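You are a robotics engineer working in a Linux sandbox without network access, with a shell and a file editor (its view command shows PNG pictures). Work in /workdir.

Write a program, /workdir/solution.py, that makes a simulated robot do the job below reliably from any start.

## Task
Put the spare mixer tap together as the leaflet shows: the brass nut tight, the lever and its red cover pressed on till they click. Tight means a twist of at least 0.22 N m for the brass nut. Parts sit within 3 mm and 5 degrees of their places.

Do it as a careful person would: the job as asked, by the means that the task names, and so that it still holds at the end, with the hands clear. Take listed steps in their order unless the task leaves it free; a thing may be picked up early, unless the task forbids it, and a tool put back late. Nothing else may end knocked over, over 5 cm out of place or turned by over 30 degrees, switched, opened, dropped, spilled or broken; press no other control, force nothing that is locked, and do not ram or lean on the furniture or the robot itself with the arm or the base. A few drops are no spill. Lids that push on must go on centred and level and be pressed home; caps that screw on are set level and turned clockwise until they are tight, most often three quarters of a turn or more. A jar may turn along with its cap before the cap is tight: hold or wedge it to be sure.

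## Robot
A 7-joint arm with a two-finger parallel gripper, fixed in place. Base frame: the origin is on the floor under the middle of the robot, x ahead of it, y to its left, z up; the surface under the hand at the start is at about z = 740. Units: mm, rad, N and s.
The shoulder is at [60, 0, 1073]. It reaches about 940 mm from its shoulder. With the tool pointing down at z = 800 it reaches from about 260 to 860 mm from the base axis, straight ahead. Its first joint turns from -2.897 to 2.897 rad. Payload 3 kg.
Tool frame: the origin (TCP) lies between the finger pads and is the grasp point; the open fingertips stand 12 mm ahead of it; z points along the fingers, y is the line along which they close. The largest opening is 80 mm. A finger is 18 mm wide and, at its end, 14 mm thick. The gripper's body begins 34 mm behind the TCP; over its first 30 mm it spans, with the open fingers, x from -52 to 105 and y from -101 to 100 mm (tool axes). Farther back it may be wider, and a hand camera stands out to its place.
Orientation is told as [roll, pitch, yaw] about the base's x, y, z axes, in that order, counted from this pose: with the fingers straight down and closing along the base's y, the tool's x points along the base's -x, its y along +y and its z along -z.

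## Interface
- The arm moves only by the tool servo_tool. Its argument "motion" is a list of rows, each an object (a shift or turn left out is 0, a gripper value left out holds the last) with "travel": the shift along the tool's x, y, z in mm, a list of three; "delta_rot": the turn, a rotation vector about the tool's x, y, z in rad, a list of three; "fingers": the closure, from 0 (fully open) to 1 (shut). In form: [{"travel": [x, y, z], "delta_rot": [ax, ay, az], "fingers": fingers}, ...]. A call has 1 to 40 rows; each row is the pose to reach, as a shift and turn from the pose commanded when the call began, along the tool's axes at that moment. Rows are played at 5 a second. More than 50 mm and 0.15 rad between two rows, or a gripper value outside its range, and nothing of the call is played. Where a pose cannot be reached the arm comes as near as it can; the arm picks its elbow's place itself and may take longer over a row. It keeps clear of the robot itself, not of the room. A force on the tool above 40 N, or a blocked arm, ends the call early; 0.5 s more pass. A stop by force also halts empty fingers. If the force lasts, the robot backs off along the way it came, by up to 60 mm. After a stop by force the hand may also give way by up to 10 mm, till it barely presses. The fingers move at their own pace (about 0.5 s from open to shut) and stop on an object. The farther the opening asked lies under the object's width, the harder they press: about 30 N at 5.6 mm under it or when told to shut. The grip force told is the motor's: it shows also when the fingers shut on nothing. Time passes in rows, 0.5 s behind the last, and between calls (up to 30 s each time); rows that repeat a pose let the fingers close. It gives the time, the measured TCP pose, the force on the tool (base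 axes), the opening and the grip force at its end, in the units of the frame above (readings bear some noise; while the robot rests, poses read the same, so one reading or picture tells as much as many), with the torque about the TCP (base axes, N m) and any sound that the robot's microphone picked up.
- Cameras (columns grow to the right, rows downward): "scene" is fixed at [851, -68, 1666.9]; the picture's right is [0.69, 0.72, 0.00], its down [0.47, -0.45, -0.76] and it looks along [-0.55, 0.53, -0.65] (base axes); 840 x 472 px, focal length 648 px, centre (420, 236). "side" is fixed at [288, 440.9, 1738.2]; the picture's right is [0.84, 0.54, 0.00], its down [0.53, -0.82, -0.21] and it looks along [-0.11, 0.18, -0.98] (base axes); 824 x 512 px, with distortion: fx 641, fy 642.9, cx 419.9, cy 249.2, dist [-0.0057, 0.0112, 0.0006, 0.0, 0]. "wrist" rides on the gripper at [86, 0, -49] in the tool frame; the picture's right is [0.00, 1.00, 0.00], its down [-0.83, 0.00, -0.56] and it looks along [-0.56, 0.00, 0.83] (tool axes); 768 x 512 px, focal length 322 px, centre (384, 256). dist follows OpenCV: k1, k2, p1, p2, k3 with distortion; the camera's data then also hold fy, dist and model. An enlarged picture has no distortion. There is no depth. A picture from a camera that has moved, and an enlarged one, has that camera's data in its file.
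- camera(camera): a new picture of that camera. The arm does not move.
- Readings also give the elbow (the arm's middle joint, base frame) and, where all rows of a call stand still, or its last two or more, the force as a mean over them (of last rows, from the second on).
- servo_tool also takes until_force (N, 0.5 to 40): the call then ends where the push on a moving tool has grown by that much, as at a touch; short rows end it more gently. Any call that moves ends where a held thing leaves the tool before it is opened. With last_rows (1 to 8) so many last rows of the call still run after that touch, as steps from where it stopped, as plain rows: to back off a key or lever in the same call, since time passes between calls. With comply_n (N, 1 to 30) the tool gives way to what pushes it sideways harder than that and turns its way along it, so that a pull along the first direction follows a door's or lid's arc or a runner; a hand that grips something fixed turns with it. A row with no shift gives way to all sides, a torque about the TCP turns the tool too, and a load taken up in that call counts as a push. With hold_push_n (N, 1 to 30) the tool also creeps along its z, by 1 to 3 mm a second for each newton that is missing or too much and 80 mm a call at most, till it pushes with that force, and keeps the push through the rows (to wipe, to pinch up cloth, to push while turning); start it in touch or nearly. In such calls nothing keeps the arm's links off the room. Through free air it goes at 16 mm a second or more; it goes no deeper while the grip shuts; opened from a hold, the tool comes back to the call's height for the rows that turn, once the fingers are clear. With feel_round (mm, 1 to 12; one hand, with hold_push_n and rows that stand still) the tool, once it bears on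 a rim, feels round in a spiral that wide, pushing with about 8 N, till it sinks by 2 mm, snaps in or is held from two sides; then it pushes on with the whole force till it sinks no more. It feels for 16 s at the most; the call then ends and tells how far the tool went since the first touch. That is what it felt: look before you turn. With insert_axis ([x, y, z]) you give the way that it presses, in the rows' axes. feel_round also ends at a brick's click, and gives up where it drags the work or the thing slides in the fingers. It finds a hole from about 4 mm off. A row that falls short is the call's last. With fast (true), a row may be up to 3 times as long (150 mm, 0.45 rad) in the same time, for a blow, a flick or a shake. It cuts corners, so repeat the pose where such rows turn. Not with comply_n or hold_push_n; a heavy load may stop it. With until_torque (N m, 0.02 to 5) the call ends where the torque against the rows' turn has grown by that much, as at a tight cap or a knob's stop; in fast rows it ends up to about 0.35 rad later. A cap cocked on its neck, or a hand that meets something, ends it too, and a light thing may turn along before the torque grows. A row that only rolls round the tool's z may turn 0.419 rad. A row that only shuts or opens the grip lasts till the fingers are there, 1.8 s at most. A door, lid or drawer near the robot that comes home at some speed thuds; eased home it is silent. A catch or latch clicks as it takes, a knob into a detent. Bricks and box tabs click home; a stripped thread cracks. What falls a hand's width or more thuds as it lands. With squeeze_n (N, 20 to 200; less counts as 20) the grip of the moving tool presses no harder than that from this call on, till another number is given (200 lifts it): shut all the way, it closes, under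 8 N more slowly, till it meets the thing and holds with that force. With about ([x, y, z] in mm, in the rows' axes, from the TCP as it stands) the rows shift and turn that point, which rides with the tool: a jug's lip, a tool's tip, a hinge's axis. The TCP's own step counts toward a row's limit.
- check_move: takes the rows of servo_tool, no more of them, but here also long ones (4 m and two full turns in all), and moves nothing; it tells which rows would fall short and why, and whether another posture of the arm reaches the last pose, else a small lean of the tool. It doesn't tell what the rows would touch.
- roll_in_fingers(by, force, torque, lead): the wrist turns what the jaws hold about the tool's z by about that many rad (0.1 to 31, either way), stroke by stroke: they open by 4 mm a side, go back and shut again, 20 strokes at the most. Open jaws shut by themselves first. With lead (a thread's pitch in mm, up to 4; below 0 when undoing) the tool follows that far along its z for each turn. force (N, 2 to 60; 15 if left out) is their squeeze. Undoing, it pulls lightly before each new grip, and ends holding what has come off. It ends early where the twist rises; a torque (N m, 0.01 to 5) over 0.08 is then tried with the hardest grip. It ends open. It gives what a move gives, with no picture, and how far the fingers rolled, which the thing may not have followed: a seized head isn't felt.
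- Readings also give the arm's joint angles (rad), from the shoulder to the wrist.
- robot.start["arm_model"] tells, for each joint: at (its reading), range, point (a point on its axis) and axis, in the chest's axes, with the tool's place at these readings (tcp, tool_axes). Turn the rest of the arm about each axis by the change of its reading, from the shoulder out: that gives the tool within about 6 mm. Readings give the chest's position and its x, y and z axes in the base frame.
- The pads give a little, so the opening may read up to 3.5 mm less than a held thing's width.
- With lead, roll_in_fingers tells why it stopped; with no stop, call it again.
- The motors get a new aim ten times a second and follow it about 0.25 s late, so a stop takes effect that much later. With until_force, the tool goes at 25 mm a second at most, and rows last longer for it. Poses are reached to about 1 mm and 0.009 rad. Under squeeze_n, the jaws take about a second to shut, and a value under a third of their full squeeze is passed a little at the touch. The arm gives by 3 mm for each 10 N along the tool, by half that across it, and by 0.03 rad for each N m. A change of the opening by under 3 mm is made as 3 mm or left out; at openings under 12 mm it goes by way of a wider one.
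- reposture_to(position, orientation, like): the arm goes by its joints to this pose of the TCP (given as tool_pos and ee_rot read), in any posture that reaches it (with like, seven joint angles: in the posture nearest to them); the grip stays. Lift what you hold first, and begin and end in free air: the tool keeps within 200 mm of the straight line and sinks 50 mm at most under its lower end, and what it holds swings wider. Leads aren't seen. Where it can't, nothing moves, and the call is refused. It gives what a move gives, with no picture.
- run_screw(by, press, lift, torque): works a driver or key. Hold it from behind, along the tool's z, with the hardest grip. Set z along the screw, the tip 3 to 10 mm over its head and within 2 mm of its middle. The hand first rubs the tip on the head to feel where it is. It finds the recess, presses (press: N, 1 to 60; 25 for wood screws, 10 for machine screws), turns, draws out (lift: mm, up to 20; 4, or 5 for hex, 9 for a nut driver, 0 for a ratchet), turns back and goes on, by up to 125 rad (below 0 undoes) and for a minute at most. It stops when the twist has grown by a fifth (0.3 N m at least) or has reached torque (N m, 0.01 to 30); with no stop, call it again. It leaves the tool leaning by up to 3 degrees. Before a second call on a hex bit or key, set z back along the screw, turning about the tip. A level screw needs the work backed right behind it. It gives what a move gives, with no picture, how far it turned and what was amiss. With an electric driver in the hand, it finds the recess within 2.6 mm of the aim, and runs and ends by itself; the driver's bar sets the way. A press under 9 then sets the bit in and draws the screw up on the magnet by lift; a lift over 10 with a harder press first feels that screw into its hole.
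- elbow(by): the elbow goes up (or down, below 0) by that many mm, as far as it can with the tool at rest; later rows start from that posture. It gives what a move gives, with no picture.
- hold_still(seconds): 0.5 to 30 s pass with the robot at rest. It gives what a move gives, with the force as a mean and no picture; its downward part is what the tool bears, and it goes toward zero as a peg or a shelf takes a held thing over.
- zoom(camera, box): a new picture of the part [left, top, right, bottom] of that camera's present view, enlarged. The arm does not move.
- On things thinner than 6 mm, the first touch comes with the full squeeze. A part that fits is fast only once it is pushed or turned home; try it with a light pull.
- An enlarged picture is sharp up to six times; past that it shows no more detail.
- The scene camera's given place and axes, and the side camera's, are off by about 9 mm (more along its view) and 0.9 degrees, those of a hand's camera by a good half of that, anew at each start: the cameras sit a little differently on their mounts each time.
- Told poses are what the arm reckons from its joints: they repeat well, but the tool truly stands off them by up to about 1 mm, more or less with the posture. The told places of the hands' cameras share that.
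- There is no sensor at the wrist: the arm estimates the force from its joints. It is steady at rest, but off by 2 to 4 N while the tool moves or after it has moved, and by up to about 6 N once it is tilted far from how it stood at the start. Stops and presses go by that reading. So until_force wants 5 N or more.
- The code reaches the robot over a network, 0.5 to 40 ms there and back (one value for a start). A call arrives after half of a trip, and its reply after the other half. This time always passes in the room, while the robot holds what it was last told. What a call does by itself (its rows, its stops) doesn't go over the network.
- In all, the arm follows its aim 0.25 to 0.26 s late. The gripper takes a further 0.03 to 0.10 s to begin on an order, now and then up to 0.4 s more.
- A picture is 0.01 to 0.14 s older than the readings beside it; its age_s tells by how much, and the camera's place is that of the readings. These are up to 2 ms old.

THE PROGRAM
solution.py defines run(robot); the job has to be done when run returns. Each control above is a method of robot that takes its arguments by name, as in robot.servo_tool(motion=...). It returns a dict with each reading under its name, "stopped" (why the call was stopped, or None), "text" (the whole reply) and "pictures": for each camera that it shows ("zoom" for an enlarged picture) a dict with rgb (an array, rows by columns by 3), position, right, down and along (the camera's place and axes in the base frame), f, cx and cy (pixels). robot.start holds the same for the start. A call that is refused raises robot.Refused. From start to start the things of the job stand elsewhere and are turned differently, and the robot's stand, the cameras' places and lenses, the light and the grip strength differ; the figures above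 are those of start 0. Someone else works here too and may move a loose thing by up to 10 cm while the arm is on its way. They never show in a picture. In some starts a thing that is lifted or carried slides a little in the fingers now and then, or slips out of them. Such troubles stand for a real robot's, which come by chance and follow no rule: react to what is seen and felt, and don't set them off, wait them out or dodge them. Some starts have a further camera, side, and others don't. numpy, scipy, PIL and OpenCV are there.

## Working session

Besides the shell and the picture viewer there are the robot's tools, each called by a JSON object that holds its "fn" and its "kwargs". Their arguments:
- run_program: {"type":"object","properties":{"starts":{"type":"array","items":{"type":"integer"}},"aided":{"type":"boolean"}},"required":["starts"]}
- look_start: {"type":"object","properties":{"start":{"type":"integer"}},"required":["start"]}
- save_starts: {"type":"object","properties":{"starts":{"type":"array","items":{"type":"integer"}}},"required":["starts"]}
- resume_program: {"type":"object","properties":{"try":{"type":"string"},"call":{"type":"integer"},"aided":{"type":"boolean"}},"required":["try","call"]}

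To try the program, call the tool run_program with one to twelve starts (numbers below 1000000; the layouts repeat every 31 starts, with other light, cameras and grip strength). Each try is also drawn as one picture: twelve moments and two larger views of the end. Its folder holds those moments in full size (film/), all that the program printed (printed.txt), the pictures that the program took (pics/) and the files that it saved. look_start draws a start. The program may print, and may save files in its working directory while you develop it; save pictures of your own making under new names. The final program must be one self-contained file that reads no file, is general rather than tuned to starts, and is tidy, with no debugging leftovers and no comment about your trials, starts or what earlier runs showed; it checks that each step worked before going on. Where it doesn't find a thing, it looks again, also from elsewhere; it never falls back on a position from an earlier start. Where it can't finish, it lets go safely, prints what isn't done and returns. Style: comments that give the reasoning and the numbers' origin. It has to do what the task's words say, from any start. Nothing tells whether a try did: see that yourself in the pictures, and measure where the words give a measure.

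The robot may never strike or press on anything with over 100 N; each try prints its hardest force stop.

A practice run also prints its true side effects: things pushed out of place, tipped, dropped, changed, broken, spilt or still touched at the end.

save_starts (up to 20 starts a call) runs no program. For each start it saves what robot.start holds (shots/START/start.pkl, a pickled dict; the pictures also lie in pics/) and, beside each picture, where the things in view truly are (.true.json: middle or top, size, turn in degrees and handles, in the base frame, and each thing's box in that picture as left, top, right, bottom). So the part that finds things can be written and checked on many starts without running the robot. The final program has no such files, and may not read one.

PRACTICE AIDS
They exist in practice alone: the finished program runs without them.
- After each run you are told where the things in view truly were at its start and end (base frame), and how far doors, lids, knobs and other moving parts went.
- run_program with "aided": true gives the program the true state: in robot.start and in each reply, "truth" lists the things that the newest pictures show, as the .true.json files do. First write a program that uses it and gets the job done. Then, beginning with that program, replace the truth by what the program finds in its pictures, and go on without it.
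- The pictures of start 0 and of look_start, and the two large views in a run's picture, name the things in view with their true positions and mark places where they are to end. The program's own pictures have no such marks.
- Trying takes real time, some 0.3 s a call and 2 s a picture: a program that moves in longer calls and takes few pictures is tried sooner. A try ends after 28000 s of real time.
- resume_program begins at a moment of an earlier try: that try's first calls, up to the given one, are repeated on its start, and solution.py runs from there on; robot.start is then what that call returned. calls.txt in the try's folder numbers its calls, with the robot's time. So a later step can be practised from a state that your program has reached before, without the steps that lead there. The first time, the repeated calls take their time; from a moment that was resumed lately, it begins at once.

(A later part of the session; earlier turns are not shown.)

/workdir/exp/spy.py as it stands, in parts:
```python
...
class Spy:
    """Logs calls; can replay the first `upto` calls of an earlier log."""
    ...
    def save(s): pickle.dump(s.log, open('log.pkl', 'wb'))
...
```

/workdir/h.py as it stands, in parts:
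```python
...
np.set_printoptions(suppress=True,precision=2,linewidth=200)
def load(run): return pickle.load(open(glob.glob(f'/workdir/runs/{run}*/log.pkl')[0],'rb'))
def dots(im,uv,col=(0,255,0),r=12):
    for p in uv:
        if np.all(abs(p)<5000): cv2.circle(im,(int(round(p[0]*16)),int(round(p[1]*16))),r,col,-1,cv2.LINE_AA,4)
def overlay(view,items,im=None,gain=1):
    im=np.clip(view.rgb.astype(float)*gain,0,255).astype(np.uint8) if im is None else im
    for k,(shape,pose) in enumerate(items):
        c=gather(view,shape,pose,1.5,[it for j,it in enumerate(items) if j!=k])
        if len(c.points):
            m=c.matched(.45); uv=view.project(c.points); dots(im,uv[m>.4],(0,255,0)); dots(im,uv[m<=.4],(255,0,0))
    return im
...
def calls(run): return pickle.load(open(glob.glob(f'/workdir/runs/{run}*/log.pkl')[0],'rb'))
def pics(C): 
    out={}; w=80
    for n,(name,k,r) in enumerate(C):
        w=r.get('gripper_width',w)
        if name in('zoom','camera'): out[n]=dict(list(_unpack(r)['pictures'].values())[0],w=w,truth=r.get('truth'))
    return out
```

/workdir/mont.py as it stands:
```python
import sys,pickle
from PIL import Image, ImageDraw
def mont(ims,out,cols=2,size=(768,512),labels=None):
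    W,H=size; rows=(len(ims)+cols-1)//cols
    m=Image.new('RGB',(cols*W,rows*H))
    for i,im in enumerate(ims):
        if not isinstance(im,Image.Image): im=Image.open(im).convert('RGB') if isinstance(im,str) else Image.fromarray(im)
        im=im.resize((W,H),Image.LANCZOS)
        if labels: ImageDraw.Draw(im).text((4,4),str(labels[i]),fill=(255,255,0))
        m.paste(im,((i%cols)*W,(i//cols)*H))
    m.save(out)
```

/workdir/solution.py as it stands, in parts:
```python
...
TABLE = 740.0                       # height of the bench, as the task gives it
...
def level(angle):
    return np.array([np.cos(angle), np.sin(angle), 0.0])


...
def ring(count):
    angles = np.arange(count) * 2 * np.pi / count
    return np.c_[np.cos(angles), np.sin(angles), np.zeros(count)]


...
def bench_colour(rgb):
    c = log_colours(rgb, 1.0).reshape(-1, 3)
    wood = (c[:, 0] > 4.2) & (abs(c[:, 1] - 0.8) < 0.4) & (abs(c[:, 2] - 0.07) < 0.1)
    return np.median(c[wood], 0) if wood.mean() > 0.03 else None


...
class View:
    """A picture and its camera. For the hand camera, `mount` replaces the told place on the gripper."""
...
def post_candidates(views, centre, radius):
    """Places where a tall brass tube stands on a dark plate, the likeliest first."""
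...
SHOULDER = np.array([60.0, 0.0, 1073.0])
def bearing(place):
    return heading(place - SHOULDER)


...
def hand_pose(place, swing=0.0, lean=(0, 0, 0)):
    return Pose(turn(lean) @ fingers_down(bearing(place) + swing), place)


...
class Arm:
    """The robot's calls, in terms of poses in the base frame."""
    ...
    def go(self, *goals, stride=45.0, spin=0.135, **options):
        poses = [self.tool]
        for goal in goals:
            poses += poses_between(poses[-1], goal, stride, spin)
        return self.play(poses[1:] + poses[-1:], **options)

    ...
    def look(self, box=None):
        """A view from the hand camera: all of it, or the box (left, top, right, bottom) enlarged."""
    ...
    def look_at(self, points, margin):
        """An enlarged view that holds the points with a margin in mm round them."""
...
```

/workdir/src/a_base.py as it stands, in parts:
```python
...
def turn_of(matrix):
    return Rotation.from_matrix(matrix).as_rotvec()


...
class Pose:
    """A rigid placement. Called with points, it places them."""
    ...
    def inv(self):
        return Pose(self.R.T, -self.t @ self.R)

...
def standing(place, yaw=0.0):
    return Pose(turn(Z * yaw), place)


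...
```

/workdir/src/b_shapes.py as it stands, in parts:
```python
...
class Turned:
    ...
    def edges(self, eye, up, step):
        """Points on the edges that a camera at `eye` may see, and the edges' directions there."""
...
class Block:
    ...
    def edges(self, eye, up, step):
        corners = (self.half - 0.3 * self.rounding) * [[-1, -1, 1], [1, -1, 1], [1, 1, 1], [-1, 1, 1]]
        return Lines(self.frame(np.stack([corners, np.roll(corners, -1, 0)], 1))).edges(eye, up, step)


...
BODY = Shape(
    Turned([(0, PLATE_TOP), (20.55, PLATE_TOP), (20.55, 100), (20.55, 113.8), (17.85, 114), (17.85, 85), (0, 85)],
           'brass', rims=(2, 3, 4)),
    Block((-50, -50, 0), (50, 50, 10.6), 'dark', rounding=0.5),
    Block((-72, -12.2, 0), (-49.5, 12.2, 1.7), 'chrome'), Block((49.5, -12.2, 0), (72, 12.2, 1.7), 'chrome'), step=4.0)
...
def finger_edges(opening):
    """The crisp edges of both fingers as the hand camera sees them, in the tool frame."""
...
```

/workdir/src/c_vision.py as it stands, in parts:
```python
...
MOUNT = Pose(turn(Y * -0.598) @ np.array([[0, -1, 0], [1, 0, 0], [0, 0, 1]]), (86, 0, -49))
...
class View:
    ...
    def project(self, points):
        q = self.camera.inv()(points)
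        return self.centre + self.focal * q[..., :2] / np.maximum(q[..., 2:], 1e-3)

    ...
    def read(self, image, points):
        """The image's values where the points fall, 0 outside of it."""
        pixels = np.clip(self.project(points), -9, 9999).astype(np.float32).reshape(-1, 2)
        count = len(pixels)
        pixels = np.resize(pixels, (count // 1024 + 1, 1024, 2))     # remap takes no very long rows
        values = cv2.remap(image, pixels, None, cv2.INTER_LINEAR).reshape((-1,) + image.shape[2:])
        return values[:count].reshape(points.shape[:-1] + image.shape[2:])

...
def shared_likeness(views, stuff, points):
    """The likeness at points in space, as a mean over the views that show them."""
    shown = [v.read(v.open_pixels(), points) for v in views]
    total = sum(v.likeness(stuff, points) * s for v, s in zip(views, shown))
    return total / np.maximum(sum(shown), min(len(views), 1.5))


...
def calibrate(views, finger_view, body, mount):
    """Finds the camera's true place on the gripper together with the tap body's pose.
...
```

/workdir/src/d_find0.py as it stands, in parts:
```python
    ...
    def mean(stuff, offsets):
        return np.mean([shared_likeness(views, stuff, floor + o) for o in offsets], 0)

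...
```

View /tmp/m.png

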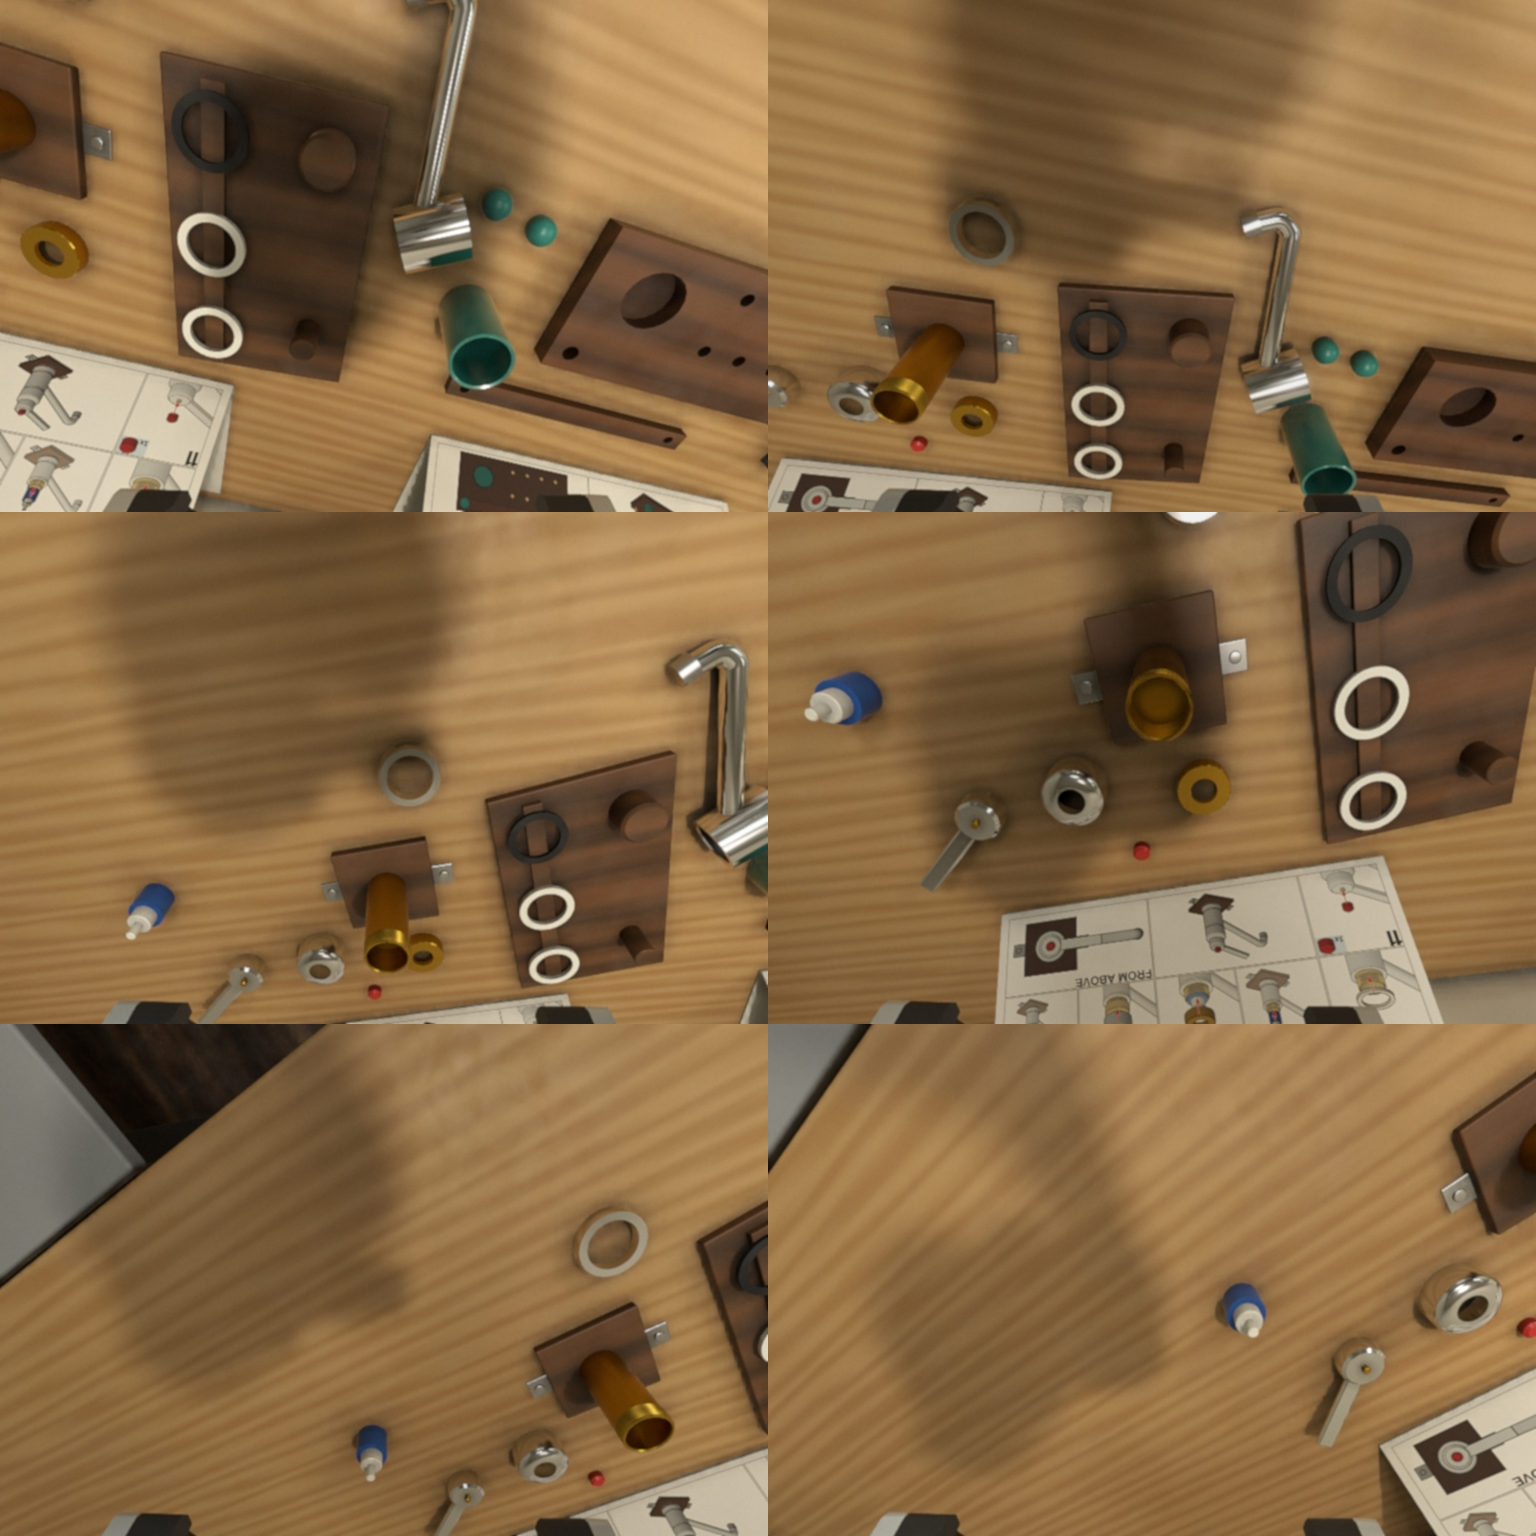

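```bash
cd /workdir && cat > exp/e7.py <<'E'

def run(robot):
    spy = Spy(robot); spy.quiet = True; t0 = time.time()
    try:
        arm = Arm(spy)
        arm.bench = bench_colour(robot.start['pictures']['wrist']['rgb'])
        p = robot.start['pictures']['scene']
        post = post_candidates([View(p, bench_colour(p['rgb']))], [300, 300], 900)[0][0]
        views = []
        for az, r in ((28, 520), (20, 350), (0, 350), (0, 560), (-20, 350), (-28, 520)):
            arm.go(hand_pose(SHOULDER * [1, 1, 0] + level(bearing(post) + np.radians(az)) * (r + 86) + Z * (TABLE + 340)))
            views.append(arm.look([106, 0, 661, 370]))
        post = post_candidates(views, post, 90)[0][0]; print(post)
        for sw in (-1.6, 0, 1.6):
            arm.go(hand_pose(post + Z * 175, sw))
            arm.look_at(post + np.vstack([ring(12) * 60, ring(12) * 22 + Z * 115]), 8)
        arm.look([150, 330, 618, 510])
    finally:
        spy.save(); print('real', time.time() - t0); print(' \n' * 450)
E
cat src/[a-e]_*.py exp/spy.py exp/e7.py > solution.py
```

```text
(no output)
```

{"fn": "run_program", "kwargs": {"starts": [2,5,6,7,8,9,10,11,12,13,14,15], "aided": true}}

```text
start 2: the program ran to its end; ended at 26 s after 19 calls; force stops 0; side effects: none; picture: runs/009_start2/film.png
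truly, at the start (base frame, mm): base seal middle [38.0, 625.0, 762.0], turned 19.0 degrees; plinth ring middle [166.0, 794.0, 747.0], turned 112.0 degrees; slip ring middle [10.0, 710.0, 762.0], turned 19.0 degrees; swivel spout middle [-131.0, 570.0, 760.0], turned 125.0 degrees; slip ring middle [-19.0, 795.0, 762.0], turned 19.0 degrees; tap cartridge middle [336.0, 553.0, 774.0], turned 68.0 degrees; dome cover middle [435.0, 620.0, 758.0], turned 8.0 degrees; brass nut middle [152.0, 561.0, 748.0], turned -114.0 degrees; spare tap lever middle [427.0, 729.0, 758.0], turned -125.0 degrees; screw cover middle [321.0, 739.0, 746.0], turned 76.0 degrees
truly, at the end (base frame, mm): base seal middle [38.0, 625.0, 762.0], turned 19.0 degrees; plinth ring middle [166.0, 794.0, 747.0], turned 112.0 degrees; slip ring middle [10.0, 710.0, 762.0], turned 19.0 degrees; swivel spout middle [-131.0, 570.0, 760.0], turned 125.0 degrees; slip ring middle [-19.0, 795.0, 762.0], turned 19.0 degrees; tap cartridge middle [336.0, 553.0, 774.0], turned 68.0 degrees; dome cover middle [435.0, 620.0, 758.0], turned 8.0 degrees; brass nut middle [152.0, 561.0, 748.0], turned -114.0 degrees; spare tap lever middle [427.0, 729.0, 758.0], turned -125.0 degrees; screw cover middle [321.0, 739.0, 746.0], turned 76.0 degrees; tap parts board middle [-33.0, 696.0, 766.0], turned 19.0 degrees; tap leaflet middle [273.0, 979.0, 873.0], turned -2.0 degrees; cutlery pot middle [-225.0, 723.0, 787.0], turned 0.0 degrees
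[180. 660. 740.]
real 52.18595600128174

start 5: the program ran to its end; ended at 11 s after 19 calls; force stops 0; side effects: none; picture: runs/009_start5/film.png
truly, at the start (base frame, mm): base seal middle [38.0, 566.0, 762.0], turned 6.0 degrees; plinth ring middle [431.0, 748.0, 747.0], turned 177.0 degrees; slip ring middle [28.0, 655.0, 762.0], turned 6.0 degrees; swivel spout middle [232.0, 473.0, 771.0], turned 171.0 degrees; slip ring middle [19.0, 745.0, 762.0], turned 6.0 degrees; tap cartridge middle [518.0, 614.0, 774.0], turned -94.0 degrees; dome cover middle [448.0, 587.0, 758.0], turned -81.0 degrees; brass nut middle [287.0, 784.0, 748.0], turned 81.0 degrees; spare tap lever middle [262.0, 704.0, 758.0], turned 11.0 degrees; screw cover middle [372.0, 705.0, 746.0], turned 15.0 degrees; rail knob middle [-205.0, 578.0, 752.0], turned 0.0 degrees; rail knob middle [-145.0, 578.0, 752.0], turned 0.0 degrees
truly, at the end (base frame, mm): base seal middle [38.0, 566.0, 762.0], turned 6.0 degrees; plinth ring middle [431.0, 748.0, 747.0], turned 177.0 degrees; slip ring middle [28.0, 655.0, 762.0], turned 6.0 degrees; swivel spout middle [232.0, 473.0, 771.0], turned 171.0 degrees; slip ring middle [19.0, 745.0, 762.0], turned 6.0 degrees; tap cartridge middle [518.0, 614.0, 774.0], turned -94.0 degrees; dome cover middle [448.0, 587.0, 758.0], turned -81.0 degrees; brass nut middle [287.0, 784.0, 748.0], turned 81.0 degrees; spare tap lever middle [262.0, 704.0, 758.0], turned 11.0 degrees; screw cover middle [372.0, 705.0, 746.0], turned 15.0 degrees; tap parts board middle [-16.0, 651.0, 766.0], turned 6.0 degrees; rail knob middle [-145.0, 578.0, 752.0], turned 0.0 degrees; cutlery pot middle [-175.0, 673.0, 787.0], turned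 0.0 degrees; rail knob middle [-205.0, 578.0, 752.0], turned 0.0 degrees
[222. 624. 740.]
real 37.76256704330444

start 6: the program ran to its end; ended at 26 s after 19 calls; force stops 0; side effects: none; picture: runs/009_start6/film.png
truly, at the start (base frame, mm): base seal middle [83.0, 575.0, 762.0], turned -4.0 degrees; plinth ring middle [306.0, 482.0, 747.0], turned -133.0 degrees; slip ring middle [89.0, 665.0, 762.0], turned -4.0 degrees; swivel spout middle [296.0, 476.0, 771.0], turned 172.0 degrees; slip ring middle [96.0, 754.0, 762.0], turned -4.0 degrees; tap cartridge middle [416.0, 721.0, 774.0], turned 47.0 degrees; dome cover middle [329.0, 371.0, 758.0], turned 129.0 degrees; brass nut middle [213.0, 727.0, 748.0], turned -105.0 degrees; spare tap lever middle [435.0, 588.0, 758.0], turned 7.0 degrees; screw cover middle [526.0, 713.0, 746.0], turned 141.0 degrees
truly, at the end (base frame, mm): base seal middle [83.0, 575.0, 762.0], turned -4.0 degrees; plinth ring middle [306.0, 482.0, 747.0], turned -133.0 degrees; slip ring middle [89.0, 665.0, 762.0], turned -4.0 degrees; swivel spout middle [296.0, 476.0, 771.0], turned 172.0 degrees; slip ring middle [96.0, 754.0, 762.0], turned -4.0 degrees; tap cartridge middle [416.0, 721.0, 774.0], turned 47.0 degrees; dome cover middle [329.0, 371.0, 758.0], turned 129.0 degrees; brass nut middle [213.0, 727.0, 748.0], turned -105.0 degrees; spare tap lever middle [435.0, 588.0, 758.0], turned 7.0 degrees; screw cover middle [526.0, 713.0, 746.0], turned 141.0 degrees; tap parts board middle [45.0, 668.0, 766.0], turned -4.0 degrees; tap leaflet middle [270.0, 936.0, 873.0], turned 0.0 degrees; rail knob middle [-145.0, 578.0, 752.0], turned 0.0 degrees; cutlery pot middle [-175.0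, 673.0, 787.0], turned 0.0 degrees
[228. 618. 740.]
real 50.374905824661255

start 7: the program ran to its end; ended at 25 s after 19 calls; force stops 0; side effects: none; picture: runs/009_start7/film.png
truly, at the start (base frame, mm): base seal middle [310.0, 495.0, 762.0], turned -32.0 degrees; plinth ring middle [724.0, 373.0, 747.0], turned 129.0 degrees; slip ring middle [358.0, 571.0, 762.0], turned -32.0 degrees; swivel spout middle [246.0, 581.0, 786.0], turned 76.0 degrees; slip ring middle [406.0, 647.0, 762.0], turned -32.0 degrees; tap cartridge middle [562.0, 193.0, 774.0], turned -18.0 degrees; dome cover middle [650.0, 454.0, 758.0], turned -67.0 degrees; brass nut middle [580.0, 565.0, 748.0], turned 67.0 degrees; spare tap lever middle [568.0, 352.0, 758.0], turned 116.0 degrees; screw cover middle [772.0, 465.0, 746.0], turned 113.0 degrees; tap parts board middle [320.0, 595.0, 766.0], turned -32.0 degrees
truly, at the end (base frame, mm): base seal middle [310.0, 495.0, 762.0], turned -32.0 degrees; plinth ring middle [724.0, 373.0, 747.0], turned 129.0 degrees; slip ring middle [358.0, 571.0, 762.0], turned -32.0 degrees; swivel spout middle [246.0, 581.0, 786.0], turned 76.0 degrees; slip ring middle [406.0, 647.0, 762.0], turned -32.0 degrees; tap cartridge middle [562.0, 193.0, 774.0], turned -18.0 degrees; dome cover middle [650.0, 454.0, 758.0], turned -67.0 degrees; brass nut middle [580.0, 565.0, 748.0], turned 67.0 degrees; spare tap lever middle [568.0, 352.0, 758.0], turned 116.0 degrees; screw cover middle [772.0, 465.0, 746.0], turned 113.0 degrees; tap parts board middle [320.0, 595.0, 766.0], turned -32.0 degrees; tap leaflet middle [684.0, 712.0, 873.0], turned -45.0 degrees; rail knob middle [165.0, 723.0, 752.0], turned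 -45.0 degrees; cutlery pot middle [211.0, 812.0, 787.0], turned -45.0 degrees
[462. 492. 740.]
real 46.48650407791138

start 8: the program ran to its end; ended at 26 s after 19 calls; force stops 0; side effects: none; picture: runs/009_start8/film.png
truly, at the start (base frame, mm): base seal middle [57.0, 564.0, 762.0], turned 7.0 degrees; plinth ring middle [188.0, 516.0, 747.0], turned -81.0 degrees; slip ring middle [46.0, 654.0, 762.0], turned 7.0 degrees; swivel spout middle [-120.0, 689.0, 773.0], turned -85.0 degrees; slip ring middle [35.0, 743.0, 762.0], turned 7.0 degrees; tap cartridge middle [389.0, 628.0, 774.0], turned 129.0 degrees; dome cover middle [386.0, 530.0, 758.0], turned -126.0 degrees; brass nut middle [302.0, 733.0, 748.0], turned -108.0 degrees; spare tap lever middle [270.0, 534.0, 758.0], turned 92.0 degrees; screw cover middle [292.0, 795.0, 746.0], turned 94.0 degrees; tap parts board middle [1.0, 648.0, 766.0], turned 7.0 degrees; rail knob middle [-195.0, 628.0, 752.0], turned 0.0 degrees; rail knob middle [-255.0, 628.0, 752.0], turned 0.0 degrees
truly, at the end (base frame, mm): base seal middle [57.0, 564.0, 762.0], turned 7.0 degrees; plinth ring middle [188.0, 516.0, 747.0], turned -81.0 degrees; slip ring middle [46.0, 654.0, 762.0], turned 7.0 degrees; swivel spout middle [-120.0, 689.0, 773.0], turned -85.0 degrees; slip ring middle [35.0, 743.0, 762.0], turned 7.0 degrees; tap cartridge middle [389.0, 628.0, 774.0], turned 129.0 degrees; dome cover middle [386.0, 530.0, 758.0], turned -126.0 degrees; brass nut middle [302.0, 733.0, 748.0], turned -108.0 degrees; spare tap lever middle [270.0, 534.0, 758.0], turned 92.0 degrees; screw cover middle [292.0, 795.0, 746.0], turned 94.0 degrees; tap parts board middle [1.0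, 648.0, 766.0], turned 7.0 degrees; tap leaflet middle [118.0, 952.0, 873.0], turned 1.0 degrees; rail knob middle [-195.0, 628.0, 752.0], turned 0.0 degrees; cutlery pot middle [-225.0, 723.0, 787.0], turned 0.0 degrees
[174. 666. 740.]
real 47.84731078147888

start 9: the program ran to its end; ended at 26 s after 19 calls; force stops 0; side effects: none; picture: runs/009_start9/film.png
truly, at the start (base frame, mm): base seal middle [26.0, 540.0, 762.0], turned -7.0 degrees; plinth ring middle [355.0, 762.0, 747.0], turned 138.0 degrees; slip ring middle [37.0, 629.0, 762.0], turned -7.0 degrees; swivel spout middle [-54.0, 624.0, 797.0], turned -97.0 degrees; slip ring middle [48.0, 719.0, 762.0], turned -7.0 degrees; tap cartridge middle [147.0, 704.0, 774.0], turned -174.0 degrees; dome cover middle [258.0, 765.0, 758.0], turned -64.0 degrees; brass nut middle [200.0, 472.0, 748.0], turned -168.0 degrees; spare tap lever middle [459.0, 633.0, 758.0], turned 97.0 degrees; screw cover middle [540.0, 727.0, 746.0], turned -26.0 degrees; tap parts board middle [-8.0, 635.0, 766.0], turned -7.0 degrees
truly, at the end (base frame, mm): base seal middle [26.0, 540.0, 762.0], turned -7.0 degrees; plinth ring middle [355.0, 762.0, 747.0], turned 138.0 degrees; slip ring middle [37.0, 629.0, 762.0], turned -7.0 degrees; swivel spout middle [-54.0, 624.0, 797.0], turned -97.0 degrees; slip ring middle [48.0, 719.0, 762.0], turned -7.0 degrees; tap cartridge middle [147.0, 704.0, 774.0], turned -174.0 degrees; dome cover middle [258.0, 765.0, 758.0], turned -64.0 degrees; brass nut middle [200.0, 472.0, 748.0], turned -168.0 degrees; spare tap lever middle [459.0, 633.0, 758.0], turned 97.0 degrees; screw cover middle [540.0, 727.0, 746.0], turned -26.0 degrees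; tap parts board middle [-8.0, 635.0, 766.0], turned -7.0 degrees; tap leaflet middle [230.0, 937.0, 873.0], turned 0.0 degrees; rail knob middle [-145.0, 578.0, 752.0], turned 0.0 degrees; cutlery pot middle [-175.0, 673.0, 787.0], turned 0.0 degrees
[228. 618. 740.]
real 52.432241916656494

start 10: the program ran to its end; ended at 26 s after 19 calls; force stops 0; side effects: none; picture: runs/009_start10/film.png
truly, at the start (base frame, mm): base seal middle [96.0, 583.0, 762.0], turned -9.0 degrees; plinth ring middle [479.0, 674.0, 747.0], turned 3.0 degrees; slip ring middle [110.0, 672.0, 762.0], turned -9.0 degrees; swivel spout middle [-20.0, 625.0, 779.0], turned 74.0 degrees; slip ring middle [123.0, 761.0, 762.0], turned -9.0 degrees; tap cartridge middle [273.0, 832.0, 774.0], turned -85.0 degrees; dome cover middle [381.0, 735.0, 758.0], turned -157.0 degrees; brass nut middle [601.0, 563.0, 748.0], turned -6.0 degrees; spare tap lever middle [254.0, 539.0, 758.0], turned -43.0 degrees; screw cover middle [201.0, 837.0, 746.0], turned -63.0 degrees; tap parts board middle [65.0, 679.0, 766.0], turned -9.0 degrees
truly, at the end (base frame, mm): base seal middle [96.0, 583.0, 762.0], turned -9.0 degrees; plinth ring middle [479.0, 674.0, 747.0], turned 3.0 degrees; slip ring middle [110.0, 672.0, 762.0], turned -9.0 degrees; swivel spout middle [-20.0, 625.0, 779.0], turned 74.0 degrees; slip ring middle [123.0, 761.0, 762.0], turned -9.0 degrees; tap cartridge middle [273.0, 832.0, 774.0], turned -85.0 degrees; dome cover middle [381.0, 735.0, 758.0], turned -157.0 degrees; brass nut middle [601.0, 563.0, 748.0], turned -6.0 degrees; spare tap lever middle [254.0, 539.0, 758.0], turned -43.0 degrees; screw cover middle [201.0, 837.0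, 746.0], turned -63.0 degrees; tap parts board middle [65.0, 679.0, 766.0], turned -9.0 degrees; tap leaflet middle [280.0, 987.0, 873.0], turned 0.0 degrees; rail knob middle [-95.0, 628.0, 752.0], turned 0.0 degrees; cutlery pot middle [-125.0, 723.0, 787.0], turned 0.0 degrees
[276. 672. 740.]
real 52.816399335861206

start 11: the program ran to its end; ended at 25 s after 19 calls; force stops 0; side effects: none; picture: runs/009_start11/film.png
truly, at the start (base frame, mm): base seal middle [351.0, 474.0, 762.0], turned -48.0 degrees; plinth ring middle [795.0, 196.0, 747.0], turned -152.0 degrees; slip ring middle [418.0, 534.0, 762.0], turned -48.0 degrees; swivel spout middle [293.0, 601.0, 779.0], turned 29.0 degrees; slip ring middle [485.0, 594.0, 762.0], turned -48.0 degrees; tap cartridge middle [412.0, 327.0, 774.0], turned -123.0 degrees; dome cover middle [646.0, 356.0, 758.0], turned -142.0 degrees; brass nut middle [492.0, 271.0, 748.0], turned 104.0 degrees; spare tap lever middle [742.0, 317.0, 758.0], turned 62.0 degrees; screw cover middle [606.0, 461.0, 746.0], turned 143.0 degrees; tap parts board middle [388.0, 568.0, 766.0], turned -48.0 degrees; rail knob middle [235.0, 653.0, 752.0], turned -45.0 degrees; cutlery pot middle [281.0, 741.0, 787.0], turned -45.0 degrees; rail knob middle [193.0, 695.0, 752.0], turned -45.0 degrees
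truly, at the end (base frame, mm): base seal middle [351.0, 474.0, 762.0], turned -48.0 degrees; plinth ring middle [795.0, 196.0, 747.0], turned -152.0 degrees; slip ring middle [418.0, 534.0, 762.0], turned -48.0 degrees; swivel spout middle [293.0, 601.0, 779.0], turned 29.0 degrees; slip ring middle [485.0, 594.0, 762.0], turned -48.0 degrees; tap cartridge middle [412.0, 327.0, 774.0], turned -123.0 degrees; dome cover middle [646.0, 356.0, 758.0], turned -142.0 degrees; brass nut middle [492.0, 271.0, 748.0], turned 104.0 degrees; spare tap lever middle [742.0, 317.0, 758.0], turned 62.0 degrees; screw cover middle [606.0, 461.0, 746.0], turned 143.0 degrees; tap parts board middle [388.0, 568.0, 766.0], turned -48.0 degrees; tap leaflet middle [681.0, 660.0, 873.0], turned -50.0 degrees; rail knob middle [235.0, 653.0, 752.0], turned -45.0 degrees; cutlery pot middle [281.0, 741.0, 787.0], turned -45.0 degrees
[534. 408. 740.]
real 46.94239330291748

start 12: the program ran to its end; ended at 26 s after 19 calls; force stops 0; side effects: none; picture: runs/009_start12/film.png
truly, at the start (base frame, mm): base seal middle [-2.0, 526.0, 762.0], turned -8.0 degrees; plinth ring middle [332.0, 434.0, 747.0], turned -31.0 degrees; slip ring middle [11.0, 615.0, 762.0], turned -8.0 degrees; swivel spout middle [-155.0, 545.0, 760.0], turned 122.0 degrees; slip ring middle [24.0, 704.0, 762.0], turned -8.0 degrees; tap cartridge middle [242.0, 730.0, 774.0], turned -107.0 degrees; dome cover middle [486.0, 595.0, 758.0], turned 133.0 degrees; brass nut middle [335.0, 606.0, 748.0], turned 152.0 degrees; spare tap lever middle [181.0, 508.0, 758.0], turned 16.0 degrees; screw cover middle [324.0, 777.0, 746.0], turned -19.0 degrees; rail knob middle [-216.0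, 540.0, 752.0], turned -14.0 degrees; tap parts board middle [-34.0, 621.0, 766.0], turned -8.0 degrees; rail knob middle [-255.0, 578.0, 752.0], turned 0.0 degrees; cutlery pot middle [-225.0, 673.0, 787.0], turned 0.0 degrees
truly, at the end (base frame, mm): base seal middle [-2.0, 526.0, 762.0], turned -8.0 degrees; plinth ring middle [332.0, 434.0, 747.0], turned -31.0 degrees; slip ring middle [11.0, 615.0, 762.0], turned -8.0 degrees; swivel spout middle [-155.0, 545.0, 760.0], turned 122.0 degrees; slip ring middle [24.0, 704.0, 762.0], turned -8.0 degrees; tap cartridge middle [242.0, 730.0, 774.0], turned -107.0 degrees; dome cover middle [486.0, 595.0, 758.0], turned 133.0 degrees; brass nut middle [335.0, 606.0, 748.0], turned 152.0 degrees; spare tap lever middle [181.0, 508.0, 758.0], turned 16.0 degrees; screw cover middle [324.0, 777.0, 746.0], turned -19.0 degrees; tap parts board middle [-34.0, 621.0, 766.0], turned -8.0 degrees; tap leaflet middle [60.0, 888.0, 873.0], turned 3.0 degrees; cutlery pot middle [-225.0, 673.0, 787.0], turned 0.0 degrees; rail knob middle [-216.0, 540.0, 752.0], turned -14.0 degrees
[180. 624. 740.]
real 45.699777364730835

start 13: the program ran to its end; ended at 25 s after 19 calls; force stops 0; side effects: none; picture: runs/009_start13/film.png
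truly, at the start (base frame, mm): base seal middle [285.0, 604.0, 762.0], turned -55.0 degrees; plinth ring middle [591.0, 466.0, 747.0], turned -125.0 degrees; slip ring middle [358.0, 656.0, 762.0], turned -55.0 degrees; swivel spout middle [300.0, 847.0, 760.0], turned -135.0 degrees; slip ring middle [432.0, 708.0, 762.0], turned -55.0 degrees; tap cartridge middle [690.0, 270.0, 774.0], turned 14.0 degrees; dome cover middle [408.0, 335.0, 758.0], turned -34.0 degrees; brass nut middle [553.0, 573.0, 748.0], turned 130.0 degrees; spare tap lever middle [752.0, 358.0, 758.0], turned -5.0 degrees; screw cover middle [432.0, 260.0, 746.0], turned -38.0 degrees
truly, at the end (base frame, mm): base seal middle [285.0, 604.0, 762.0], turned -55.0 degrees; plinth ring middle [591.0, 466.0, 747.0], turned -125.0 degrees; slip ring middle [358.0, 656.0, 762.0], turned -55.0 degrees; swivel spout middle [300.0, 847.0, 760.0], turned -135.0 degrees; slip ring middle [432.0, 708.0, 762.0], turned -55.0 degrees; tap cartridge middle [690.0, 270.0, 774.0], turned 14.0 degrees; dome cover middle [408.0, 335.0, 758.0], turned -34.0 degrees; brass nut middle [553.0, 573.0, 748.0], turned 130.0 degrees; spare tap lever middle [752.0, 358.0, 758.0], turned -5.0 degrees; screw cover middle [432.0, 260.0, 746.0], turned -38.0 degrees; tap parts board middle [332.0, 693.0, 766.0], turned -55.0 degrees; tap leaflet middle [684.0, 712.0, 873.0], turned -45.0 degrees; rail knob middle [165.0, 723.0, 752.0], turned -45.0 degrees; cutlery pot middle [207.0, 814.0, 787.0], turned -45.0 degrees
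[462. 492. 740.]
real 51.74840307235718

start 14: the program ran to its end; ended at 24 s after 19 calls; force stops 0; side effects: none; picture: runs/009_start14/film.png
truly, at the start (base frame, mm): base seal middle [565.0, 104.0, 762.0], turned -93.0 degrees; plinth ring middle [732.0, -129.0, 747.0], turned 90.0 degrees; slip ring middle [655.0, 100.0, 762.0], turned -93.0 degrees; swivel spout middle [699.0, 236.0, 779.0], turned -145.0 degrees; slip ring middle [745.0, 95.0, 762.0], turned -93.0 degrees; tap cartridge middle [603.0, -301.0, 774.0], turned -113.0 degrees; dome cover middle [751.0, -1.0, 758.0], turned 87.0 degrees; brass nut middle [693.0, -292.0, 748.0], turned -61.0 degrees; spare tap lever middle [902.0, -251.0, 758.0], turned 153.0 degrees; screw cover middle [511.0, -120.0, 746.0], turned 170.0 degrees; rail knob middle [578.0, 345.0, 752.0], turned -90.0 degrees; tap parts board middle [657.0, 145.0, 766.0], turned -93.0 degrees
truly, at the end (base frame, mm): base seal middle [565.0, 104.0, 762.0], turned -93.0 degrees; plinth ring middle [732.0, -129.0, 747.0], turned 90.0 degrees; slip ring middle [655.0, 100.0, 762.0], turned -93.0 degrees; swivel spout middle [699.0, 236.0, 779.0], turned -145.0 degrees; slip ring middle [745.0, 95.0, 762.0], turned -93.0 degrees; tap cartridge middle [603.0, -301.0, 774.0], turned -113.0 degrees; dome cover middle [751.0, -1.0, 758.0], turned 87.0 degrees; brass nut middle [693.0, -292.0, 748.0], turned -61.0 degrees; spare tap lever middle [902.0, -251.0, 758.0], turned 153.0 degrees; screw cover middle [511.0, -120.0, 746.0], turned 170.0 degrees; tap parts board middle [657.0, 145.0, 766.0], turned -93.0 degrees; tap leaflet middle [927.0, 40.0, 873.0], turned -89.0 degrees; rail knob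 middle [578.0, 345.0, 752.0], turned -90.0 degrees; cutlery pot middle [673.0, 375.0, 787.0], turned -90.0 degrees
[630. -24. 740.]
real 50.01615834236145

start 15: the program ran to its end; ended at 25 s after 19 calls; force stops 0; side effects: none; picture: runs/009_start15/film.png
truly, at the start (base frame, mm): base seal middle [433.0, 482.0, 762.0], turned -43.0 degrees; plinth ring middle [699.0, 257.0, 747.0], turned 125.0 degrees; slip ring middle [494.0, 548.0, 762.0], turned -43.0 degrees; swivel spout middle [428.0, 331.0, 771.0], turned -65.0 degrees; slip ring middle [556.0, 614.0, 762.0], turned -43.0 degrees; tap cartridge middle [632.0, 471.0, 774.0], turned -133.0 degrees; dome cover middle [611.0, 133.0, 758.0], turned -101.0 degrees; brass nut middle [719.0, 378.0, 748.0], turned -67.0 degrees; spare tap lever middle [842.0, 205.0, 758.0], turned 52.0 degrees; screw cover middle [721.0, 465.0, 746.0], turned -46.0 degrees; rail knob middle [271.0, 617.0, 752.0], turned -45.0 degrees; tap parts board middle [461.0, 579.0, 766.0], turned -43.0 degrees; cutlery pot middle [317.0, 706.0, 787.0], turned -45.0 degrees; rail knob middle [228.0, 660.0, 752.0], turned -45.0 degrees
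truly, at the end (base frame, mm): base seal middle [433.0, 482.0, 762.0], turned -43.0 degrees; plinth ring middle [699.0, 257.0, 747.0], turned 125.0 degrees; slip ring middle [494.0, 548.0, 762.0], turned -43.0 degrees; swivel spout middle [428.0, 331.0, 771.0], turned -65.0 degrees; slip ring middle [556.0, 614.0, 762.0], turned -43.0 degrees; tap cartridge middle [632.0, 471.0, 774.0], turned -133.0 degrees; dome cover middle [611.0, 133.0, 758.0], turned -101.0 degrees; brass nut middle [719.0, 378.0, 748.0], turned -67.0 degrees; spare tap lever middle [842.0, 205.0, 758.0], turned 52.0 degrees; screw cover middle [721.0, 465.0, 746.0], turned -46.0 degrees; tap parts board middle [461.0, 579.0, 766.0], turned -43.0 degrees; tap leaflet middle [790.0, 606.0, 873.0], turned -45.0 degrees; rail knob middle [271.0, 617.0, 752.0], turned -45.0 degrees; cutlery pot middle [317.0, 706.0, 787.0], turned -45.0 degrees
[564. 378. 740.]
real 51.75740456581116
```

```bash
cd /workdir && cat > mkdata.py <<'E'
exec(open('h.py').read())
D={}
for s in range(16):
    st=pickle.load(open(f'shots/{s}/start.pkl','rb'))
    th={}
    for f in glob.glob(f'shots/{s}/pics/*.true.json'):
        for t in json.load(open(f))['things']: th[(t['name'],tuple(t['centre']))]=t
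    if s in (0,1,3,4):
        L=load(f'006_start{s}/'); sv=[d for d in L if d['tag']=='survey']; pv=[d for d in L if d['tag']=='post'][:3]; fv=[d for d in L if d['tag']=='fingers'][-1]
    else:
        P=list(pics(calls(f'009_start{s}/')).values()); sv,pv,fv=P[:6],P[6:9],P[9]
    for d in sv+pv:
        for t in d['truth'] or []: th[(t['name'],tuple(t['centre']))]=t
    keep=lambda d:{k:d[k] for k in ('position','right','down','along','f','cx','cy','rgb')}
    D[s]=dict(survey=[keep(d) for d in sv],post=[keep(d) for d in pv],fingers=keep(fv),truth=list(th.values()),start=st)
pickle.dump(D,open('data.pkl','wb'))
print(D[1]['truth'])
E
sed -i "s#runs/{run}\*/log.pkl')\[0\],'rb'))#runs/{run}'.rstrip('/')+('' if run.endswith('/') else '*')+'/log.pkl')[0],'rb'))#" h.py; python mkdata.py | cut -c1-2500
```

```text
[{'name': 'base seal', 'centre': [25.0, 580.0, 762.0], 'size': [57.0, 57.0, 5.0], 'yaw': 5.0, 'tilt': 0, 'foot_top_z': [760.0, 765.0]}, {'name': 'plinth ring', 'centre': [135.0, 499.0, 747.0], 'size': [59.0, 59.0, 14.0], 'yaw': -152.0, 'tilt': 0, 'foot_top_z': [740.0, 754.0]}, {'name': 'slip ring', 'centre': [17.0, 670.0, 762.0], 'size': [56.0, 56.0, 5.0], 'yaw': 5.0, 'tilt': 0, 'foot_top_z': [760.0, 765.0]}, {'name': 'swivel spout', 'centre': [-139.0, 532.0, 760.0], 'size': [202.0, 55.0, 90.0], 'yaw': 121.0, 'tilt': 90, 'foot_top_z': [722.0, 798.0]}, {'name': 'slip ring', 'centre': [9.0, 759.0, 762.0], 'size': [56.0, 56.0, 5.0], 'yaw': 5.0, 'tilt': 0, 'foot_top_z': [760.0, 765.0]}, {'name': 'tap cartridge', 'centre': [433.0, 586.0, 774.0], 'size': [35.0, 34.0, 68.0], 'yaw': 60.0, 'tilt': 0, 'foot_top_z': [740.0, 808.0]}, {'name': 'dome cover', 'centre': [276.0, 702.0, 758.0], 'size': [58.0, 58.0, 36.0], 'yaw': 78.0, 'tilt': 0, 'foot_top_z': [740.0, 776.0]}, {'name':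 'brass nut', 'centre': [158.0, 723.0, 748.0], 'size': [50.0, 50.0, 17.0], 'yaw': -100.0, 'tilt': 0, 'foot_top_z': [740.0, 757.0]}, {'name': 'spare tap lever', 'centre': [405.0, 734.0, 758.0], 'size': [119.0, 43.0, 36.0], 'yaw': -143.0, 'tilt': 0, 'foot_top_z': [740.0, 776.0]}, {'name': 'screw cover', 'centre': [230.0, 783.0, 746.0], 'size': [18.0, 18.0, 13.0], 'yaw': 113.0, 'tilt': 0, 'foot_top_z': [740.0, 753.0]}, {'name': 'cutlery pot', 'centre': [-225.0, 673.0, 787.0], 'size': [55.0, 55.0, 95.0], 'yaw': 0.0, 'tilt': 0, 'foot_top_z': [740.0, 835.0]}, {'name': 'rail knob', 'centre': [-208.0, 569.0, 752.0], 'size': [24.0, 23.0, 25.0], 'yaw': 0.0, 'tilt': 0, 'foot_top_z': [740.0, 765.0]}, {'name': 'tap parts board', 'centre': [-28.0, 666.0, 766.0], 'size': [170.0, 270.0, 52.0], 'yaw': 5.0, 'tilt': 0, 'foot_top_z': [740.0, 792.0]}, {'name': 'rail knob', 'centre': [-255.0, 578.0, 752.0], 'size': [24.0, 23.0, 25.0], 'yaw': 0.0, 'tilt': 0, 'foot_top_z': [740.0, 765.0]}, {'name': 'tap leaflet', 'centre': [195.0, 933.0, 873.0], 'size': [420.0, 193.0, 265.0], 'yaw': 0.0, 'tilt': 0, 'foot_top_z': [740.0, 1005.0]}]
```

```bash
cd /workdir && cat > t22.py <<'E'
exec(open('h.py').read())
D=pickle.load(open('data.pkl','rb'))
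def kit_yaw(views, post):
    yaws=bearing(post)-np.pi/2+np.linspace(-np.pi/2,np.pi/2,61)
    corners=np.array([(x,y,10) for x in (-43,43) for y in (-43,43)]*1,float)
    tabs=np.array([(x,y,2) for x in (-66,-58,58,66) for y in (-7,7)],float)
    P=lambda q:np.stack([standing(post,y)(q) for y in yaws])
    sc=shared_likeness(views,'dark',P(corners)).mean(1)+shared_likeness(views,'chrome',P(tabs)).mean(1)
    sc=gaussian_filter1d(sc,1.5)
    return yaws[np.argmax(sc)],sc.max()
cal={}
for s,d in D.items():
    bench=bench_colour(d['start']['pictures']['wrist']['rgb']); b2=bench_colour(d['survey'][2]['rgb'])
    sv=[View(p,b2,MOUNT) for p in d['survey']]; pv=[View(p,b2,MOUNT) for p in d['post']]; fv=View(d['fingers'],b2,MOUNT)
    p=d['start']['pictures']['scene']; c,sc=post_candidates([View(p,bench_colour(p['rgb']))],[300,300],900)
    post=post_candidates(sv,c[0],90)[0][0]
    yaw,ys=kit_yaw(pv,post); t0=time.time()
    m,body,q=calibrate(pv,fv,standing(post,yaw),MOUNT); e=MOUNT.inv()@m
    print(s,bench,b2,'n',len(c),sc[:2],c[0][:2],post[:2],'yaw %.1f %.2f'%(np.degrees(yaw),ys),'->',body.t,'%.2f q%.2f'%(np.degrees(body.yaw),q),e.t,turn_of(e.R)*1000,'%.1fs'%(time.time()-t0))
    cal[s]=(m.R,m.t,body.t,body.yaw,b2)
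pickle.dump(cal,open('cal.pkl','wb'))
E
python t22.py
```

```text
0 [5.   0.62 0.07] [4.92 0.62 0.07] n 1 [-1.22] [222. 606.] [228. 618.] yaw -0.2 1.21 -> [230.97 618.29 739.53] 0.10 q0.74 [-1.91  0.31  5.9 ] [2.3  1.77 8.78] 1.1s
1 [4.99 0.71 0.1 ] [4.93 0.7  0.09] n 2 [-1.24 -0.43] [186. 612.] [186. 624.] yaw 0.6 1.23 -> [180.54 618.64 739.89] -0.06 q0.73 [ 5.12  1.59 -6.41] [ 7.72 -4.43 -9.77] 1.1s
2 [5.12 0.69 0.1 ] [5.02 0.67 0.09] n 1 [-1.19] [180. 672.] [180. 660.] yaw -1.3 1.31 -> [179.1  667.84 739.96] -0.09 q0.81 [-1.14  2.89  4.82] [ 3.68  6.33 -3.05] 1.1s
3 [5.   0.61 0.07] [4.96 0.61 0.07] n 1 [-1.22] [ 594. -144.] [ 624. -126.] yaw -93.6 1.25 -> [ 618.69 -129.84  740.2 ] -90.26 q0.79 [-5.34 -0.63 -2.22] [0.92 4.2  2.55] 1.1s
4 [4.94 0.75 0.08] [4.82 0.74 0.07] n 1 [-1.18] [660.  12.] [672.  18.] yaw -88.3 1.42 -> [667.23  20.41 739.52] -89.94 q0.74 [-0.86 -0.33  2.26] [ 9.67 -4.43  2.57] 1.1s
5 [4.88 0.6  0.09] [4.91 0.59 0.08] n 1 [-1.33] [252. 630.] [222. 624.] yaw 0.4 1.57 -> [228.88 619.91 737.43] 0.16 q0.83 [ -1.61  -5.35 -12.27] [-2.13 -0.24  3.96] 1.2s
6 [5.05 0.59 0.09] [5.16 0.58 0.08] n 1 [-0.99] [234. 618.] [228. 618.] yaw -3.2 1.34 -> [230.64 618.96 740.55] -0.15 q0.77 [ 0.52 -0.69 -1.94] [ 1.51  1.83 -2.01] 1.2s
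7 [5.01 0.7  0.08] [5.   0.68 0.07] n 1 [-1.33] [444. 492.] [462. 492.] yaw -45.3 1.05 -> [456.24 486.98 739.84] -45.05 q0.79 [ -2.67   3.29 -10.36] [3.94 0.39 1.99] 1.1s
8 [5.06 0.7  0.06] [4.92 0.7  0.06] n 2 [-1.33 -0.39] [186. 666.] [174. 666.] yaw -3.7 1.21 -> [178.84 668.98 740.33] 0.15 q0.74 [-2.44 -0.24 -9.61] [5.66 2.06 5.53] 1.1s
9 [4.85 0.6  0.06] [4.95 0.58 0.06] n 2 [-1.33 -0.44] [234. 600.] [228. 618.] yaw -0.2 1.26 -> [231.22 619.43 739.38] 0.48 q0.72 [-0.48  0.46 12.83] [3.57 0.16 1.21] 1.1s
10 [5.16 0.7  0.06] [5.1  0.7  0.05] n 1 [-1.08] [288. 654.] [276. 672.] yaw -2.8 1.17 -> [280.42 666.69 740.13] -0.07 q0.76 [-5.03  2.34 -7.36] [ 1.83 -1.54  1.75] 1.1s
11 [4.94 0.63 0.07] [5.01 0.62 0.06] n 1 [-1.25] [528. 384.] [534. 408.] yaw -46.3 1.19 -> [528.51 412.18 738.66] -41.31 q0.33 [ 6.97 -4.59  0.45] [ 4.45  2.97 -1.47] 1.1s
12 [4.83 0.69 0.06] [4.85 0.69 0.06] n 1 [-1.22] [168. 636.] [180. 624.] yaw 4.1 1.14 -> [180.21 618.52 740.56] 0.04 q0.84 [-1.23  4.23  5.57] [1.67 1.71 1.  ] 1.1s
13 [4.97 0.71 0.1 ] [5.04 0.7  0.09] n 1 [-1.32] [462. 486.] [462. 492.] yaw -42.3 1.25 -> [458.05 485.76 740.05] -44.96 q0.76 [1.08 0.47 1.91] [ 9.16 -3.71 -6.72] 1.1s
14 [4.97 0.62 0.06] [4.8  0.62 0.06] n 1 [-1.19] [588.   0.] [630. -24.] yaw -92.4 0.94 -> [618.52 -29.81 739.64] -90.05 q0.76 [-3.4  -2.44  0.57] [13.13 -7.29 -0.94] 1.1s
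15 [4.88 0.71 0.1 ] [4.97 0.7  0.09] n 1 [-1.29] [570. 378.] [564. 378.] yaw -47.1 1.52 -> [563.63 379.4  740.11] -44.90 q0.81 [-0.69  0.65  3.02] [ 0.25 -1.39  3.44] 1.1s
```

```bash
cd /workdir && cat runs/009_start5/calls.txt | head -22 | cut -c1-200; cat > t23.py <<'E'
exec(open('h.py').read())
D=pickle.load(open('data.pkl','rb')); cal=pickle.load(open('cal.pkl','rb'))
ims=[]
for s in (5,11):
    d=D[s]; R,t,p,y,b=cal[s]; m=Pose(R,t)
    for pic in d['post']:
        v=View(pic,b,m); ims.append(overlay(v,[(BODY,standing(p,y))]))
    v=View(d['fingers'],b,m); im=v.rgb.copy(); pts,_=finger_edges(80).edges(None,None,1); dots(im,v.project(v.tool(pts))); ims.append(im)
mont(ims,'/tmp/m.png',cols=4,size=(480,320))
E
python t23.py
```

```text
1 4.4 s servo_tool
2 4.4 s zoom
3 5.7 s servo_tool
4 5.7 s zoom
5 6.7 s servo_tool
6 6.7 s zoom
7 7.4 s servo_tool
8 7.4 s zoom
9 8.2 s servo_tool
10 8.2 s zoom
11 9.0 s servo_tool
12 9.0 s zoom
13 9.8 s servo_tool
14 9.8 s zoom
15 10.5 s servo_tool
16 10.5 s zoom
17 11.3 s servo_tool
18 11.3 s zoom
19 11.3 s zoom
```

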